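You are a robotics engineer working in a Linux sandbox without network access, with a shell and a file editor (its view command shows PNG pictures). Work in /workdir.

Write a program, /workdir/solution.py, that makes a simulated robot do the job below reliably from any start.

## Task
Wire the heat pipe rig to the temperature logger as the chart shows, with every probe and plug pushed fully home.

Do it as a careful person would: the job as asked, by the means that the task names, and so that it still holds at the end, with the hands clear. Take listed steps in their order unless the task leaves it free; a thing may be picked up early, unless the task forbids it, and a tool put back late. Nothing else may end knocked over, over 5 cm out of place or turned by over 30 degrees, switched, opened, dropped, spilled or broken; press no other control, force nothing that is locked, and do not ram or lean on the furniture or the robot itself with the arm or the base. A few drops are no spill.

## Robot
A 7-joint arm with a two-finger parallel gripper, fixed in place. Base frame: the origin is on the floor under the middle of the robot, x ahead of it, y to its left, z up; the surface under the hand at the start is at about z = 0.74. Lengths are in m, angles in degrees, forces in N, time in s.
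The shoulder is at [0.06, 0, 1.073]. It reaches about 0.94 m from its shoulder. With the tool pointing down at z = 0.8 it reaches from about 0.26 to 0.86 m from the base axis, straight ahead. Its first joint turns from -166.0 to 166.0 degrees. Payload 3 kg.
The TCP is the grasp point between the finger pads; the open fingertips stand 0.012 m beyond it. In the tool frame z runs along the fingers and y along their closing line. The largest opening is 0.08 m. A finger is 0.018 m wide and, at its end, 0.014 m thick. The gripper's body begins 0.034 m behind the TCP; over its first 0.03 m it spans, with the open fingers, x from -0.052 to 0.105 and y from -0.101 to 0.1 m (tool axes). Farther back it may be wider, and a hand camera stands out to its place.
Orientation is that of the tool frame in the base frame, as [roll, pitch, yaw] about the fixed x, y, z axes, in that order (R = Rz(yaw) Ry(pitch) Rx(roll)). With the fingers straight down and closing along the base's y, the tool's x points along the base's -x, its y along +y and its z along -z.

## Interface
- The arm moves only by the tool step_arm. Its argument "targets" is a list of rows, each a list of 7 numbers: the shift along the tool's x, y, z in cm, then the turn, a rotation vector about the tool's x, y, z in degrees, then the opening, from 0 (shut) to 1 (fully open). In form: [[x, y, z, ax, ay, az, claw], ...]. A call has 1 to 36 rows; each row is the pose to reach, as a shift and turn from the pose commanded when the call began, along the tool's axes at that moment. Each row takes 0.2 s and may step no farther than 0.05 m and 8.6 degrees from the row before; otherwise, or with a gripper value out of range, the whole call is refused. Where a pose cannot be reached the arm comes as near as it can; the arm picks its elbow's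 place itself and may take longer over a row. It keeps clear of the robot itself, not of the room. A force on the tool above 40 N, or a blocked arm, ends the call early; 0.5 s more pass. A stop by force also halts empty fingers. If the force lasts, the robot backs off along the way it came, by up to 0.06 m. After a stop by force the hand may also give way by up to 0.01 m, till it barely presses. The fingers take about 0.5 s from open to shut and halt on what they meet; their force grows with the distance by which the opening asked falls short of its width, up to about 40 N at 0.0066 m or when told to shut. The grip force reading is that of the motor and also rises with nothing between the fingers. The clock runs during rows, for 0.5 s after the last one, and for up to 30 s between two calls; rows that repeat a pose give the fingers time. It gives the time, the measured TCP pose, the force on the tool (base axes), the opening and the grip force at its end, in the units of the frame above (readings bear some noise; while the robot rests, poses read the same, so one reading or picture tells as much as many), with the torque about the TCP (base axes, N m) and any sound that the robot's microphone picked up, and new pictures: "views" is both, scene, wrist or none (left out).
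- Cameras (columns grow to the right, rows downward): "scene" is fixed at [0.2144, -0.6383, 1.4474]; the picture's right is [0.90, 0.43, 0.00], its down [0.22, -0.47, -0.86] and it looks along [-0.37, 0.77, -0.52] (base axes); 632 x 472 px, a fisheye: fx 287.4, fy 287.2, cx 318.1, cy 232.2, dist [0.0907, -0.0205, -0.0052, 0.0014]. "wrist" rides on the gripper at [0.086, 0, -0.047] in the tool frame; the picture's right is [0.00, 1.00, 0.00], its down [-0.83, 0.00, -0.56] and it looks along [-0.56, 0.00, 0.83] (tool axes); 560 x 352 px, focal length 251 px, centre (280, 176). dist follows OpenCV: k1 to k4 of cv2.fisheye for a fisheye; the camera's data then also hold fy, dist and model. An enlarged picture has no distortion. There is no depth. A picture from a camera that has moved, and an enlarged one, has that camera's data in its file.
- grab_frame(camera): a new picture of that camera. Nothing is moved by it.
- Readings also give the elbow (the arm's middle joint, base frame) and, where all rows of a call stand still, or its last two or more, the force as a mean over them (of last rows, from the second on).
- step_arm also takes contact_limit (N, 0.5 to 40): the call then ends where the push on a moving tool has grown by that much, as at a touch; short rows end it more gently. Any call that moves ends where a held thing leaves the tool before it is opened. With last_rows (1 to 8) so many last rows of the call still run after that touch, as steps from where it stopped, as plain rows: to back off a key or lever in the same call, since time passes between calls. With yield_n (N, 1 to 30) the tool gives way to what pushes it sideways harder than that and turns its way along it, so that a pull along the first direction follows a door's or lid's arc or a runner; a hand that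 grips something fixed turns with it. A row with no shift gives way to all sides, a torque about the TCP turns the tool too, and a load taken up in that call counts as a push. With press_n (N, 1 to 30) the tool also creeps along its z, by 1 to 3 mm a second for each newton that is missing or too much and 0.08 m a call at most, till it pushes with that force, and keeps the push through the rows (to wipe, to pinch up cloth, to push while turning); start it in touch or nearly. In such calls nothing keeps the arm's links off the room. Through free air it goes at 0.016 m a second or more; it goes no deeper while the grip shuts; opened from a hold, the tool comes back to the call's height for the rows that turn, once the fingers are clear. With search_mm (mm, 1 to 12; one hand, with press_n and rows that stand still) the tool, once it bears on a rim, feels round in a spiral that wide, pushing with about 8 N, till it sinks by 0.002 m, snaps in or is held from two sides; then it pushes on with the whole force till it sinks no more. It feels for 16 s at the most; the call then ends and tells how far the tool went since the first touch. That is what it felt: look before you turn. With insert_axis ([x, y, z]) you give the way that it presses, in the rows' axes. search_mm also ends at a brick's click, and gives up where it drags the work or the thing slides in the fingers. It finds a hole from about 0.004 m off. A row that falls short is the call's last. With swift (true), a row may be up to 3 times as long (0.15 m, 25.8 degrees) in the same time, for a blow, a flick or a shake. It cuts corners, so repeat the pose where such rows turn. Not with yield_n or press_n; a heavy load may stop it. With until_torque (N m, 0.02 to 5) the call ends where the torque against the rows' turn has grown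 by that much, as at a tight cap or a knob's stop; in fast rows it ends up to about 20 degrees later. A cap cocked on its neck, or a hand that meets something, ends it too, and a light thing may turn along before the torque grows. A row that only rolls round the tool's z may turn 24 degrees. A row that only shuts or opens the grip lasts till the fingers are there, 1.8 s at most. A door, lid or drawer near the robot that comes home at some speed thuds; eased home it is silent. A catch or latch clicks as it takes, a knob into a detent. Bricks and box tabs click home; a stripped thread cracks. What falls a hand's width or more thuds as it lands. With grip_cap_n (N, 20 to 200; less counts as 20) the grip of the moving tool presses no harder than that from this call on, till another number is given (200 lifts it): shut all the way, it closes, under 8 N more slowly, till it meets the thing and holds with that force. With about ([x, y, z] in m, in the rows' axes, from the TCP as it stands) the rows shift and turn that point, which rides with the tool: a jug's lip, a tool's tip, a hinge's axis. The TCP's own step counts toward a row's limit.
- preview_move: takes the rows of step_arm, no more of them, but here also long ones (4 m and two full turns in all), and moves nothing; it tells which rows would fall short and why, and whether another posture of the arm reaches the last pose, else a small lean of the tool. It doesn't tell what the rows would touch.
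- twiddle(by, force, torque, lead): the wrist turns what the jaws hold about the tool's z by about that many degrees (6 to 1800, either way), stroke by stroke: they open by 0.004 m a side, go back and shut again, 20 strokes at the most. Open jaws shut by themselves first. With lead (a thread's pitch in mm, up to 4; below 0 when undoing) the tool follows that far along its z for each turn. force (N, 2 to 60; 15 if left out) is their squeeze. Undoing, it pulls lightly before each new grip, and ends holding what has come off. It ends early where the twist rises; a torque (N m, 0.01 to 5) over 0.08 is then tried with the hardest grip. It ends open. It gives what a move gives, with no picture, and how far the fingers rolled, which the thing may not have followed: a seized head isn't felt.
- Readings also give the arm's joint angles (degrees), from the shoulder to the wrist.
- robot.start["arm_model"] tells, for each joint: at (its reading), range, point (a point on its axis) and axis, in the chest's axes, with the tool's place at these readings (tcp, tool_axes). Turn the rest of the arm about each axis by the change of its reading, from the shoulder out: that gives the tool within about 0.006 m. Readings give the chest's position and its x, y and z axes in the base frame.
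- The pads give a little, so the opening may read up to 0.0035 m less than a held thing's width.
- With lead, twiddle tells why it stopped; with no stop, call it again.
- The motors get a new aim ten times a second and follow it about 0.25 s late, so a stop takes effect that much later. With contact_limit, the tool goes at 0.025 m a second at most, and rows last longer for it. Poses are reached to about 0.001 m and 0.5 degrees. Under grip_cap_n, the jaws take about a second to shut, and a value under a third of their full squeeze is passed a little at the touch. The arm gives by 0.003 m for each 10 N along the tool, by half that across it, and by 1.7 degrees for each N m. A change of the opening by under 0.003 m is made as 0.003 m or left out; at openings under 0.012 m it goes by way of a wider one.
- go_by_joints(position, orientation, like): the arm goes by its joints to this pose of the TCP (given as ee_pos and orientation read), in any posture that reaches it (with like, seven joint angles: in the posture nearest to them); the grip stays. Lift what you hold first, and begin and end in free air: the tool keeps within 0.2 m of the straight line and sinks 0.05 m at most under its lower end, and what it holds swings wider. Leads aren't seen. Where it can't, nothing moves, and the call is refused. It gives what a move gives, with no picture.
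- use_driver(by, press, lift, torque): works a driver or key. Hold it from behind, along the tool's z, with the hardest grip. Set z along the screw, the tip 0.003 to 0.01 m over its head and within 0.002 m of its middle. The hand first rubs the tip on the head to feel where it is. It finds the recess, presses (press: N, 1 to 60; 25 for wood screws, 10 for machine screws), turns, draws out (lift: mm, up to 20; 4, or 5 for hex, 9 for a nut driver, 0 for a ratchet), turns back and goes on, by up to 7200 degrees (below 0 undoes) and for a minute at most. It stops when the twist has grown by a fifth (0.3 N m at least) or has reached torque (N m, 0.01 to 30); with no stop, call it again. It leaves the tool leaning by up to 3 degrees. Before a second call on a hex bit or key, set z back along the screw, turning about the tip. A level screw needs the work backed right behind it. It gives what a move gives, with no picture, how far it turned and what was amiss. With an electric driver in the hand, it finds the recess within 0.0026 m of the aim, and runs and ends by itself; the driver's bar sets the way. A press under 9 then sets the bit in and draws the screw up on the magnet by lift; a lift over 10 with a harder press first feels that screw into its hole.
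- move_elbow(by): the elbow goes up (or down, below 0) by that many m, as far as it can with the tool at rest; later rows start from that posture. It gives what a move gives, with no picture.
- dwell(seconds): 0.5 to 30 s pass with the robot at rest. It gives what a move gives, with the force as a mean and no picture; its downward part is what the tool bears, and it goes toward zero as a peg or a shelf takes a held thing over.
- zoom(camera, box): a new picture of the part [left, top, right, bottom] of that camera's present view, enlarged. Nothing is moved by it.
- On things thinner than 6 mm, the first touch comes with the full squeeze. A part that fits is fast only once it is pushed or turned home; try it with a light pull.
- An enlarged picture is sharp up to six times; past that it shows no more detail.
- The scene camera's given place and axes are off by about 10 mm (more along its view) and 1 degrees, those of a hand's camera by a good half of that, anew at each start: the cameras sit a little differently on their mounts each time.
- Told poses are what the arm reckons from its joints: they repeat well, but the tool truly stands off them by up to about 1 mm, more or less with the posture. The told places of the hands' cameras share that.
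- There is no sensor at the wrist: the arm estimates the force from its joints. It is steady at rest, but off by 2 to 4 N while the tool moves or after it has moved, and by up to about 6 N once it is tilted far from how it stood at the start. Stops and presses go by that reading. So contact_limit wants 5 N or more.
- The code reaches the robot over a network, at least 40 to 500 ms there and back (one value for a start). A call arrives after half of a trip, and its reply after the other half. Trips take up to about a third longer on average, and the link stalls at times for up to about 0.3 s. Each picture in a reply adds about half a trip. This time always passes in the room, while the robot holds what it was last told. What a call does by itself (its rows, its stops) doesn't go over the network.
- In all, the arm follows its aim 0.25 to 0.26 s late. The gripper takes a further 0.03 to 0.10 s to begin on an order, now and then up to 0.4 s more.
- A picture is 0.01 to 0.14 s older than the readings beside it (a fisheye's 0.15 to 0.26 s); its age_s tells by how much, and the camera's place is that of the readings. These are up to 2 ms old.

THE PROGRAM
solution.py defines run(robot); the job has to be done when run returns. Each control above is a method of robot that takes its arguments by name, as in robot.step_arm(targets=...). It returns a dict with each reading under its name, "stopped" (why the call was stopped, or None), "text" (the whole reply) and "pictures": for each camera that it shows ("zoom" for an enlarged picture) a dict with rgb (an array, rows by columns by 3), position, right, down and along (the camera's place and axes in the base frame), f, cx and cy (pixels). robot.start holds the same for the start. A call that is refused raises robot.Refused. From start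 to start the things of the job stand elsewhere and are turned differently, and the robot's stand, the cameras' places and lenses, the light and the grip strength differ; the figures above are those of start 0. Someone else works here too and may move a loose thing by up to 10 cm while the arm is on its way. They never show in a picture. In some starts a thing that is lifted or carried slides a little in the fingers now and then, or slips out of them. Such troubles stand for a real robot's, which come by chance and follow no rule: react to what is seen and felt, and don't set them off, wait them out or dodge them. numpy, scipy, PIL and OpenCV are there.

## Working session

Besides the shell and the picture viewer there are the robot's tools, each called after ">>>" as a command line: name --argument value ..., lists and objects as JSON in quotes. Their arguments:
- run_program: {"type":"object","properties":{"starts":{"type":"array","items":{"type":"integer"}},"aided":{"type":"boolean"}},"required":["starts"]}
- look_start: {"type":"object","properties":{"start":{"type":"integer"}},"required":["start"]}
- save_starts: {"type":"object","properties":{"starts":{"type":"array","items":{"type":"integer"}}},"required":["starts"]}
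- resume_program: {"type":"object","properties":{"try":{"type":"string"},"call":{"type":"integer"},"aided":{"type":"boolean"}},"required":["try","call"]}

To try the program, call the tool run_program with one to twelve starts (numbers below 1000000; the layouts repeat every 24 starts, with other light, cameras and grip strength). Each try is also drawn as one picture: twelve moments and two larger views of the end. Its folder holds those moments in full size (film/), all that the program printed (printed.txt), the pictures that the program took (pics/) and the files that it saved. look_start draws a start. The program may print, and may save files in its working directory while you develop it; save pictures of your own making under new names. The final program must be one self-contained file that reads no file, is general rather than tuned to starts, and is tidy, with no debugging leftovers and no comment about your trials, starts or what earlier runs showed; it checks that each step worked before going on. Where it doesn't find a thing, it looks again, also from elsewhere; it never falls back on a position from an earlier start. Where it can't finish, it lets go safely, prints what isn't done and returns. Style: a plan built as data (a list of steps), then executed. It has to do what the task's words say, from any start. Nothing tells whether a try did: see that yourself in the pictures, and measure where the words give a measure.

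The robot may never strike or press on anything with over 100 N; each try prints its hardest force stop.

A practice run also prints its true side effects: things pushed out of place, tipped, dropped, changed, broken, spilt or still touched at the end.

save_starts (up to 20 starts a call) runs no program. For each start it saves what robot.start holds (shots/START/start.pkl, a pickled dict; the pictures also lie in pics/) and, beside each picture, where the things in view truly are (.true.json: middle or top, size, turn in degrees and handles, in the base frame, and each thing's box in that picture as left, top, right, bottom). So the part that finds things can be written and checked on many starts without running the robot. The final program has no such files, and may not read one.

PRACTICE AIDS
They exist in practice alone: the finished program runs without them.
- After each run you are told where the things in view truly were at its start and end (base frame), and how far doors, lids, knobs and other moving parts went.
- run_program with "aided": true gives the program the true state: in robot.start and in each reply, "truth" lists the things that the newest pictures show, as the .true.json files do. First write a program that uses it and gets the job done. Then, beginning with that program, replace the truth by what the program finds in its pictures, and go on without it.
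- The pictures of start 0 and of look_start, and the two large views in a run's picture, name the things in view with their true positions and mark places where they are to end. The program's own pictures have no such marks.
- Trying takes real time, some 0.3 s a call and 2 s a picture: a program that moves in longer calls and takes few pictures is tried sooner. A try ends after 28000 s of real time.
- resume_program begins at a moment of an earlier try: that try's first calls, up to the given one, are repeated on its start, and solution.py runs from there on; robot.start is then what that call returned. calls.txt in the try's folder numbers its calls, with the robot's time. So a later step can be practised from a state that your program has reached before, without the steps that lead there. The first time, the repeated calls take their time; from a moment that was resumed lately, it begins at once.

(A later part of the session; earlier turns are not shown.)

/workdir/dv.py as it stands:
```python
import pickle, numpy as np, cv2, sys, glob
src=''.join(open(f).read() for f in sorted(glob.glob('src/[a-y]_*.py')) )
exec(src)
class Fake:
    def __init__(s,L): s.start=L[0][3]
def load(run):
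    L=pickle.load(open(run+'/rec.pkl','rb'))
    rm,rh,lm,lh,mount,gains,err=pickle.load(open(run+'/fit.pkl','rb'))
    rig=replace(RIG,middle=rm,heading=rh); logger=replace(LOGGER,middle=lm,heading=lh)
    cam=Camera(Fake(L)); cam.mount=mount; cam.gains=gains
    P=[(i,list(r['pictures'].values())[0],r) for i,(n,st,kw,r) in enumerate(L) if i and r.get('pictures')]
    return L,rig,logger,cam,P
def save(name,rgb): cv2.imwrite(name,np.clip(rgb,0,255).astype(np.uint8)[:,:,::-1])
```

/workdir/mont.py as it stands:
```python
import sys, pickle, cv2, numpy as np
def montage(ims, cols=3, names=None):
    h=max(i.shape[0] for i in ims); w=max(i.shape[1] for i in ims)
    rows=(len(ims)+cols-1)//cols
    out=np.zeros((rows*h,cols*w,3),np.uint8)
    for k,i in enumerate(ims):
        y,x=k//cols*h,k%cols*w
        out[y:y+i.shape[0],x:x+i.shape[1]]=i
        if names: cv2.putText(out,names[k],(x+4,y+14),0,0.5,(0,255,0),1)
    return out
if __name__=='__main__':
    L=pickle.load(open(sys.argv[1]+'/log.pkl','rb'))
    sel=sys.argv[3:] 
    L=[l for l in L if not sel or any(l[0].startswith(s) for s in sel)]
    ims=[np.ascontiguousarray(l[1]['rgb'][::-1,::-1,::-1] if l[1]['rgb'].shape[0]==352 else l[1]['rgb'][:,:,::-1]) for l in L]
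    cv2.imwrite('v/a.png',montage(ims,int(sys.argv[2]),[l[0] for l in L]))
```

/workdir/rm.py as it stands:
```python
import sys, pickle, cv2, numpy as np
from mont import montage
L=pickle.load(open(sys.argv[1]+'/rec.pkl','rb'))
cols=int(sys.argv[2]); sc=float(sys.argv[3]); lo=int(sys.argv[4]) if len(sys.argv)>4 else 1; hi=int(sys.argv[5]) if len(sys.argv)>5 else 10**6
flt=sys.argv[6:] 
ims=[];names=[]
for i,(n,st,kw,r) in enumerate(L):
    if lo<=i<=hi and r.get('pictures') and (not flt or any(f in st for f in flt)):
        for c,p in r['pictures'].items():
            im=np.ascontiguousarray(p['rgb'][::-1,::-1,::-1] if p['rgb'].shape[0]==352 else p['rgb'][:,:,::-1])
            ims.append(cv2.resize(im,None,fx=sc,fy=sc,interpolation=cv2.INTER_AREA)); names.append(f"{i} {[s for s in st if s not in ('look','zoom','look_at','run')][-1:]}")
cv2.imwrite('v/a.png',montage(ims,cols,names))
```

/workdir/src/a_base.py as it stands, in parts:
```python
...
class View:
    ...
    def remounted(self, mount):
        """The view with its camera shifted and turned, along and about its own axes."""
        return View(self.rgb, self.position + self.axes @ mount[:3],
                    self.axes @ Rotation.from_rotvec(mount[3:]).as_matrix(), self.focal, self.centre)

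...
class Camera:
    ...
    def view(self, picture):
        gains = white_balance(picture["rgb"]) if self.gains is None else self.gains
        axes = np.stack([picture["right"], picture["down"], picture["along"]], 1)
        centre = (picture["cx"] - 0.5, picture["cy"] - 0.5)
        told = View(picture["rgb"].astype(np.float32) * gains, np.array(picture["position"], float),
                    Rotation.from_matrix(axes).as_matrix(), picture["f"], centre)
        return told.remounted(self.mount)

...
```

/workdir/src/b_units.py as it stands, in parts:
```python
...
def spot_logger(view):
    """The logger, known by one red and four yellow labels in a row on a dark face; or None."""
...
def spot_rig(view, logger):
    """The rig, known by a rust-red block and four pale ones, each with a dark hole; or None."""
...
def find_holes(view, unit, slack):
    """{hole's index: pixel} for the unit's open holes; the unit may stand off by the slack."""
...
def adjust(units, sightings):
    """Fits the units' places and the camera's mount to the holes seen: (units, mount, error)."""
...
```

View /workdir/v/a.png

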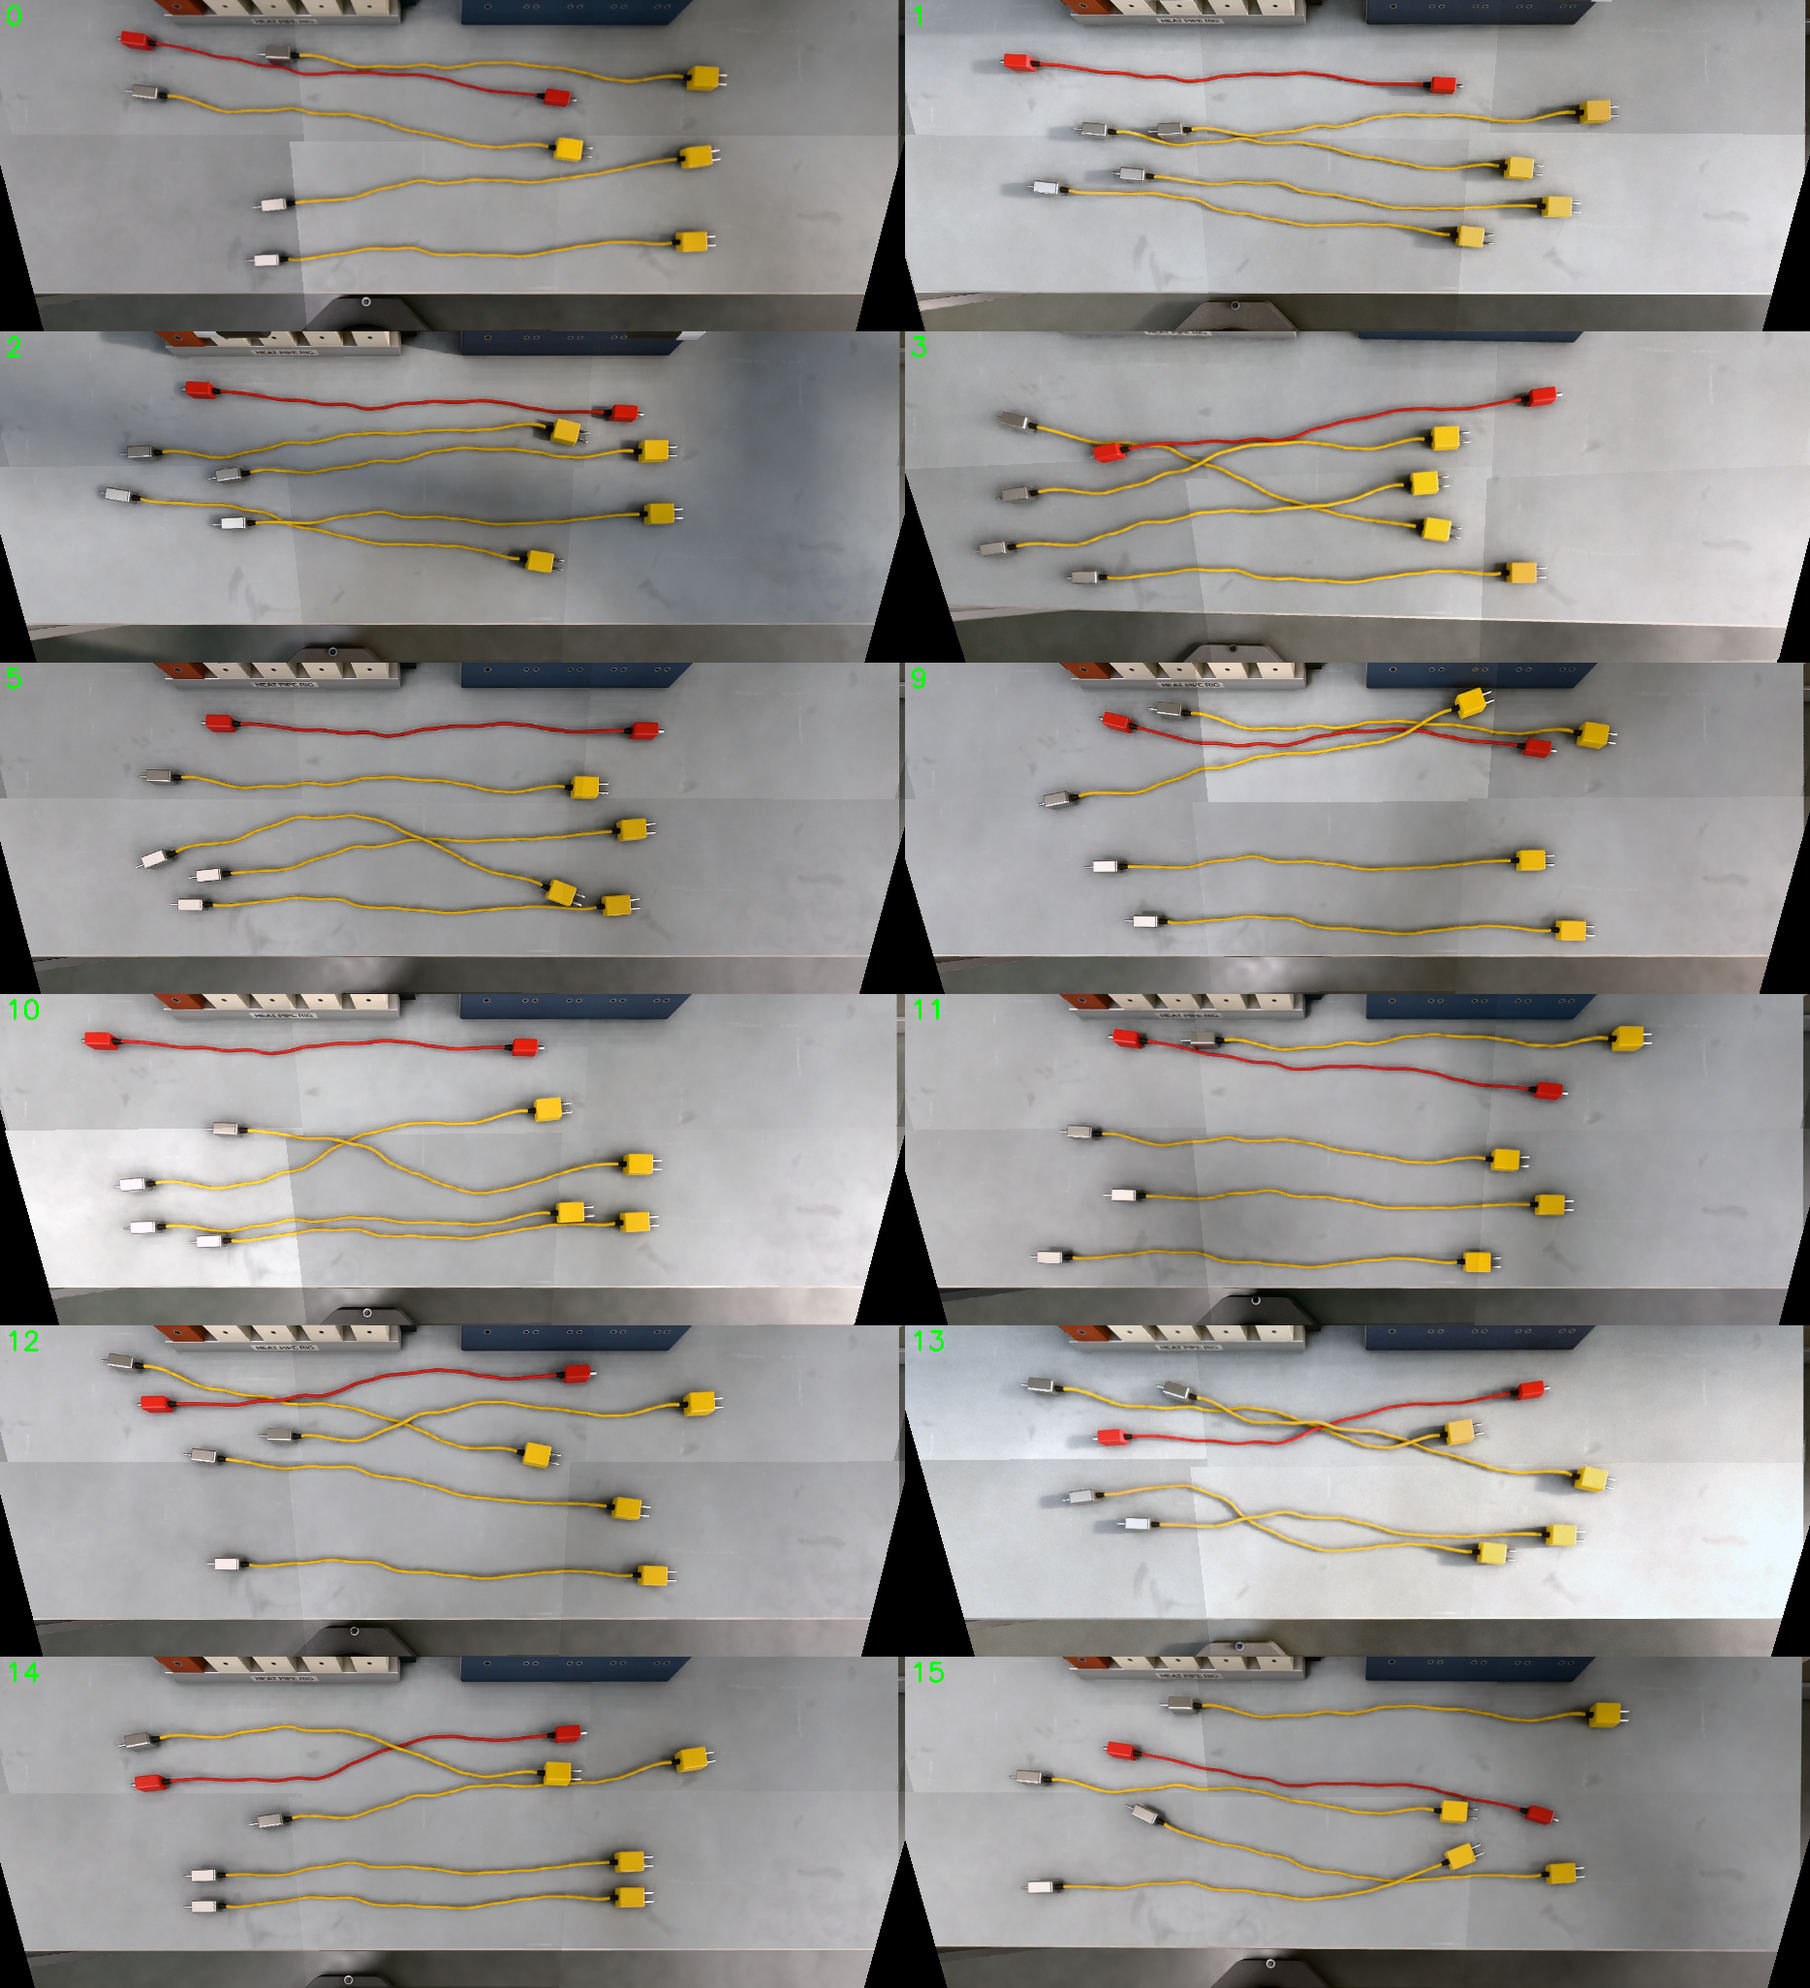

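```bash
cd /workdir; python - <<'EOF'
from dv import *
for s in (0,1,2,3,5,9,10,11,12,13,14,15):
    rm,rh,lm,lh,mount,gains,err=pickle.load(open(f'runs/009_start{s}/fit.pkl','rb'))
    print(s,np.round(rm,4),round(rh,2),np.round(lm,4),round(lh,2),np.round(mount[:3]*1000,1),np.round(np.degrees(mount[3:]),2),round(err*1000,2),round(np.linalg.norm(rm-lm),4))
EOF
python rm.py runs/009_start3 4 0.8 1 21
```

```text
0 [0.5101 0.4305 0.7818] 44.94 [0.7542 0.1864 0.7818] 44.96 [2.7 4.1 6.3] [ 0.81  0.21 -0.25] 0.11 0.3452
1 [0.5801 0.3615 0.7822] 45.08 [0.8244 0.1177 0.7822] 45.12 [  4.1   1.1 -10.7] [0.24 0.68 0.24] 0.09 0.3452
2 [0.6156 0.3961 0.7814] 44.85 [0.8595 0.1519 0.7814] 44.82 [-0.3  3.  -6.8] [-0.24 -0.01 -0.32] 0.1 0.3452
3 [0.6007 0.3939 0.7823] 46.49 [0.856  0.1405 0.7823] 48.46 [ 0.2 -9.7  1.4] [-0.51 -0.48 -2.23] 0.81 0.3597
5 [0.5807 0.502  0.7818] 44.93 [0.8248 0.2577 0.7818] 44.99 [1.2 2.8 0.2] [0.21 0.1  0.11] 0.11 0.3453
9 [ 0.7643 -0.005   0.7798] 0.21 [ 0.7644 -0.3496  0.7798] 0.14 [ 2.  -2.5 -3.3] [-0.52  0.24 -0.3 ] 0.23 0.3446
10 [0.5443 0.4674 0.7814] 45.33 [0.7885 0.2236 0.7814] 45.32 [ 0.6  0.5 12. ] [ 0.06 -0.36 -0.63] 0.08 0.3452
11 [0.1044 0.6651 0.7819] 90.14 [0.4494 0.6654 0.7819] 90.16 [-4.4 -0.3 -6. ] [ 0.32 -0.15 -0.56] 0.07 0.3451
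12 [ 0.6638 -0.1052  0.7815] -0.01 [ 0.6637 -0.4501  0.7815] -0.01 [-7.  -1.3  3. ] [ 0.96  0.55 -0.24] 0.08 0.3449
13 [0.6128 0.3966 0.7811] 45.06 [0.8577 0.153  0.7811] 45.02 [ 0.6 -1.8  8.7] [-0.59 -1.07 -0.44] 0.17 0.3454
14 [0.5795 0.4317 0.7814] 45.09 [0.8235 0.1879 0.7814] 45.08 [ 2.5  0.  -7.4] [-0.08  0.02  0.08] 0.1 0.3449
15 [0.5085 0.4319 0.7809] 45.55 [0.753  0.1877 0.7809] 45.74 [-0.4 -6.9 -4.4] [-0.44 -0.02  0.19] 0.32 0.3456
```

View /workdir/v/a.png

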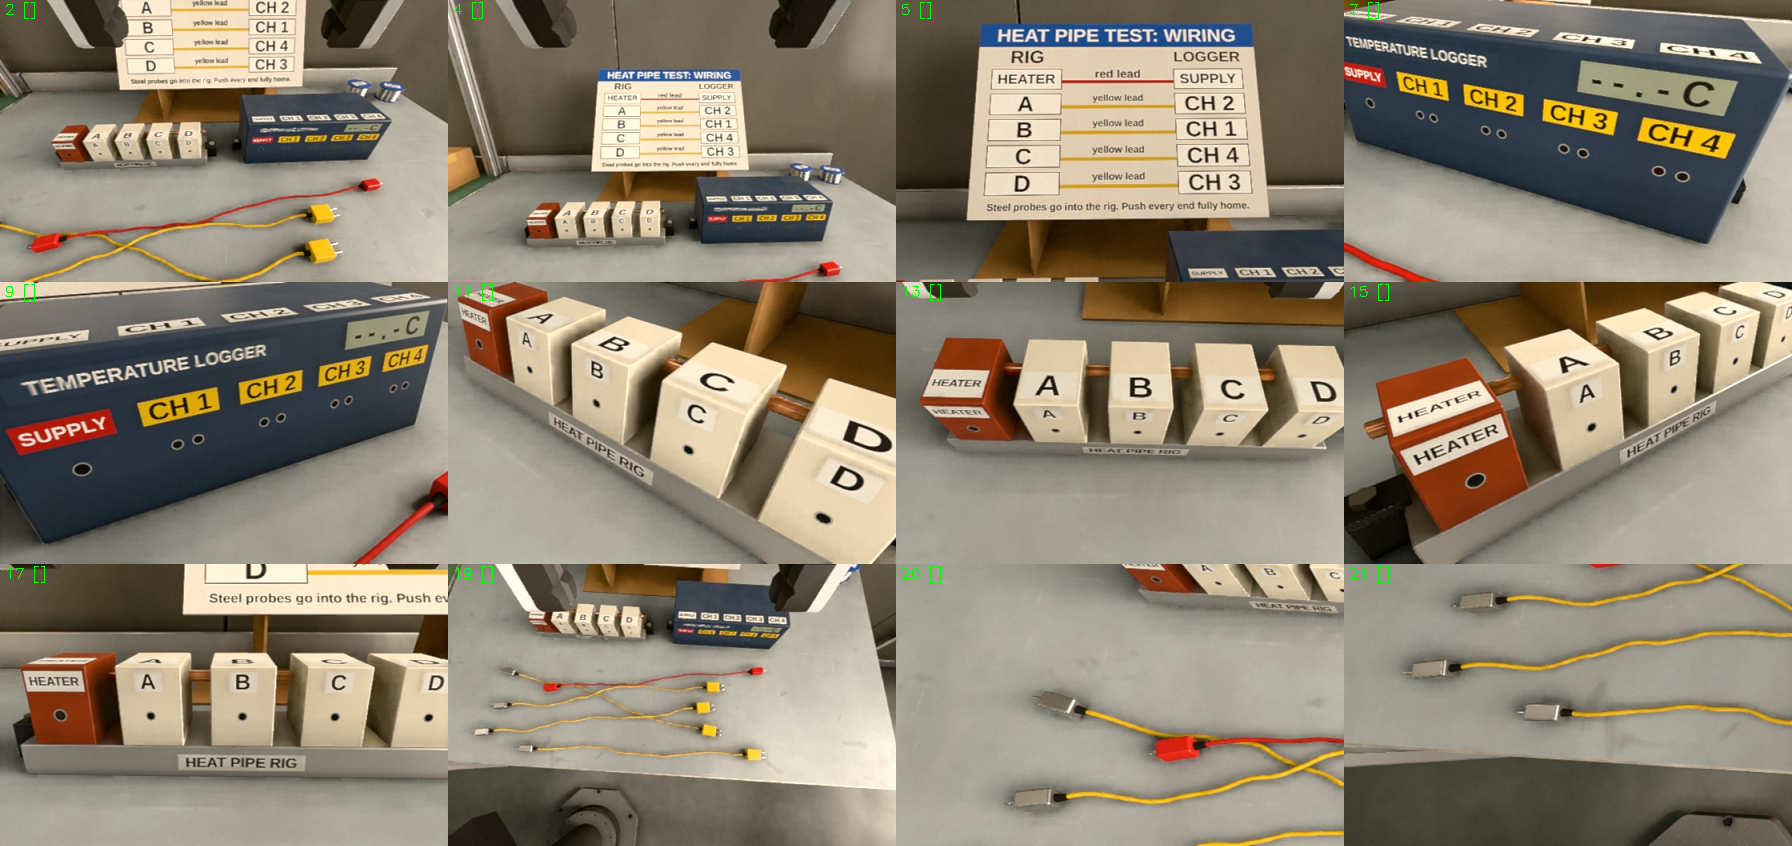

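```bash
cd /workdir; cat > t5.py <<'EOF'
from dv import *
import time
for s in (3,15,9,13,0):
    L,rig,logger,cam,P=load(f'runs/009_start{s}')
    k=[j for j,(i,p,r) in enumerate(P) if L[i][0]=='grab_frame'][-1]
    cam.mount=np.zeros(6)
    front=cam.view(P[k-9][1]); lg=spot_logger(front); rg=spot_rig(front,lg)
    print(s,'rough',np.round(rg.middle,4),round(rg.heading,2),np.round(lg.middle,4),round(lg.heading,2))
    raw=[(cam.view(P[k-6+j][1]),u) for j,u in enumerate((1,1,0,0,0,0))]
    fit=[rg,lg]; mount=np.zeros(6)
    for slack in (0.018,0.008,0.003,0.002):
        t=time.time()
        S=[(v,u,find_holes(v.remounted(mount),fit[u],slack)) for v,u in raw]
        fit,mount,err=adjust(fit,S)
        print('  ',slack,[len(x[2]) for x in S],np.round(fit[0].middle,4),round(fit[0].heading,2),np.round(fit[1].middle,4),round(fit[1].heading,2),np.round(mount[:3]*1000,1),np.round(np.degrees(mount[3:]),2),round(err*1000,2),round(time.time()-t,1))
EOF
python t5.py
```

```text
3 rough [0.6094 0.4062 0.782 ] 46.25 [0.8668 0.1481 0.782 ] 44.25
   0.018 [9, 7, 3, 5, 5, 1] [0.6143 0.3957 0.7818] 44.94 [0.8585 0.1517 0.7818] 44.99 [ 1.7 -2.9 17.1] [-0.03 -0.41  0.  ] 0.11 2.8
   0.008 [9, 9, 5, 5, 5, 5] [0.6142 0.3957 0.7818] 44.88 [0.8584 0.1518 0.7818] 44.92 [ 1.8 -2.9 17.1] [-0.03 -0.43  0.05] 0.1 0.5
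   0.003 [9, 9, 5, 5, 5, 5] [0.6142 0.3957 0.7818] 44.88 [0.8584 0.1518 0.7818] 44.93 [ 1.8 -2.9 17.1] [-0.03 -0.43  0.05] 0.1 0.3
   0.002 [9, 9, 5, 5, 5, 5] [0.6142 0.3957 0.7818] 44.88 [0.8584 0.1518 0.7818] 44.93 [ 1.8 -2.9 17.1] [-0.03 -0.43  0.05] 0.1 0.2
15 rough [0.5099 0.4327 0.782 ] 45.75 [0.7552 0.1945 0.782 ] 46.5
   0.018 [9, 9, 5, 5, 5, 5] [0.5085 0.4319 0.7809] 45.55 [0.753  0.1877 0.7809] 45.74 [-0.4 -6.9 -4.4] [-0.44 -0.02  0.2 ] 0.32 2.8
   0.008 [9, 9, 5, 5, 5, 5] [0.5085 0.4319 0.7809] 45.55 [0.753  0.1877 0.7809] 45.74 [-0.4 -6.9 -4.4] [-0.44 -0.02  0.19] 0.32 0.5
   0.003 [9, 9, 5, 5, 5, 5] [0.5085 0.4319 0.7809] 45.55 [0.753  0.1877 0.7809] 45.74 [-0.4 -6.9 -4.4] [-0.44 -0.02  0.19] 0.32 0.3
   0.002 [9, 9, 5, 5, 5, 5] [0.5085 0.4319 0.7809] 45.55 [0.753  0.1877 0.7809] 45.74 [-0.4 -6.9 -4.4] [-0.44 -0.02  0.19] 0.32 0.2
9 rough [ 0.7619 -0.0113  0.782 ] -0.5 [ 0.7619 -0.3516  0.782 ] 0.75
   0.018 [9, 9, 5, 5, 5, 5] [ 0.7643 -0.005   0.7798] 0.21 [ 0.7644 -0.3496  0.7798] 0.14 [ 2.  -2.5 -3.3] [-0.52  0.24 -0.3 ] 0.23 3.0
   0.008 [9, 9, 5, 5, 5, 5] [ 0.7643 -0.005   0.7798] 0.21 [ 0.7644 -0.3496  0.7798] 0.14 [ 2.  -2.5 -3.3] [-0.52  0.24 -0.3 ] 0.23 0.4
   0.003 [9, 9, 5, 5, 5, 5] [ 0.7643 -0.005   0.7798] 0.21 [ 0.7644 -0.3496  0.7798] 0.14 [ 2.  -2.5 -3.3] [-0.52  0.24 -0.3 ] 0.23 0.2
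   0.002 [9, 9, 5, 5, 5, 5] [ 0.7643 -0.005   0.7798] 0.21 [ 0.7644 -0.3496  0.7798] 0.14 [ 2.  -2.5 -3.3] [-0.52  0.24 -0.3 ] 0.23 0.2
13 rough [0.604  0.4018 0.782 ] 45.5 [0.847  0.1535 0.782 ] 45.0
   0.018 [9, 9, 5, 5, 5, 5] [0.6128 0.3966 0.7811] 45.06 [0.8577 0.153  0.7811] 45.02 [ 0.6 -1.8  8.7] [-0.59 -1.07 -0.44] 0.17 3.0
   0.008 [9, 9, 5, 5, 5, 5] [0.6128 0.3966 0.7811] 45.06 [0.8577 0.153  0.7811] 45.02 [ 0.6 -1.8  8.7] [-0.59 -1.07 -0.44] 0.17 0.5
   0.003 [9, 9, 5, 5, 5, 5] [0.6128 0.3966 0.7811] 45.06 [0.8577 0.153  0.7811] 45.02 [ 0.6 -1.8  8.7] [-0.59 -1.07 -0.44] 0.17 0.3
   0.002 [9, 9, 5, 5, 5, 5] [0.6128 0.3966 0.7811] 45.06 [0.8577 0.153  0.7811] 45.02 [ 0.6 -1.8  8.7] [-0.59 -1.07 -0.44] 0.17 0.3
0 rough [0.5138 0.4318 0.782 ] 45.25 [0.7596 0.1821 0.782 ] 44.25
   0.018 [9, 9, 5, 5, 5, 5] [0.5101 0.4305 0.7818] 44.94 [0.7542 0.1864 0.7818] 44.96 [2.7 4.1 6.3] [ 0.81  0.21 -0.25] 0.11 2.8
   0.008 [9, 9, 5, 5, 5, 5] [0.5101 0.4305 0.7818] 44.94 [0.7542 0.1864 0.7818] 44.96 [2.7 4.1 6.3] [ 0.81  0.21 -0.25] 0.11 0.4
   0.003 [9, 9, 5, 5, 5, 5] [0.5101 0.4305 0.7818] 44.94 [0.7542 0.1864 0.7818] 44.96 [2.7 4.1 6.3] [ 0.81  0.21 -0.25] 0.11 0.3
   0.002 [9, 9, 5, 5, 5, 5] [0.5101 0.4305 0.7818] 44.94 [0.7542 0.1864 0.7818] 44.96 [2.7 4.1 6.3] [ 0.81  0.21 -0.25] 0.11 0.3
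```

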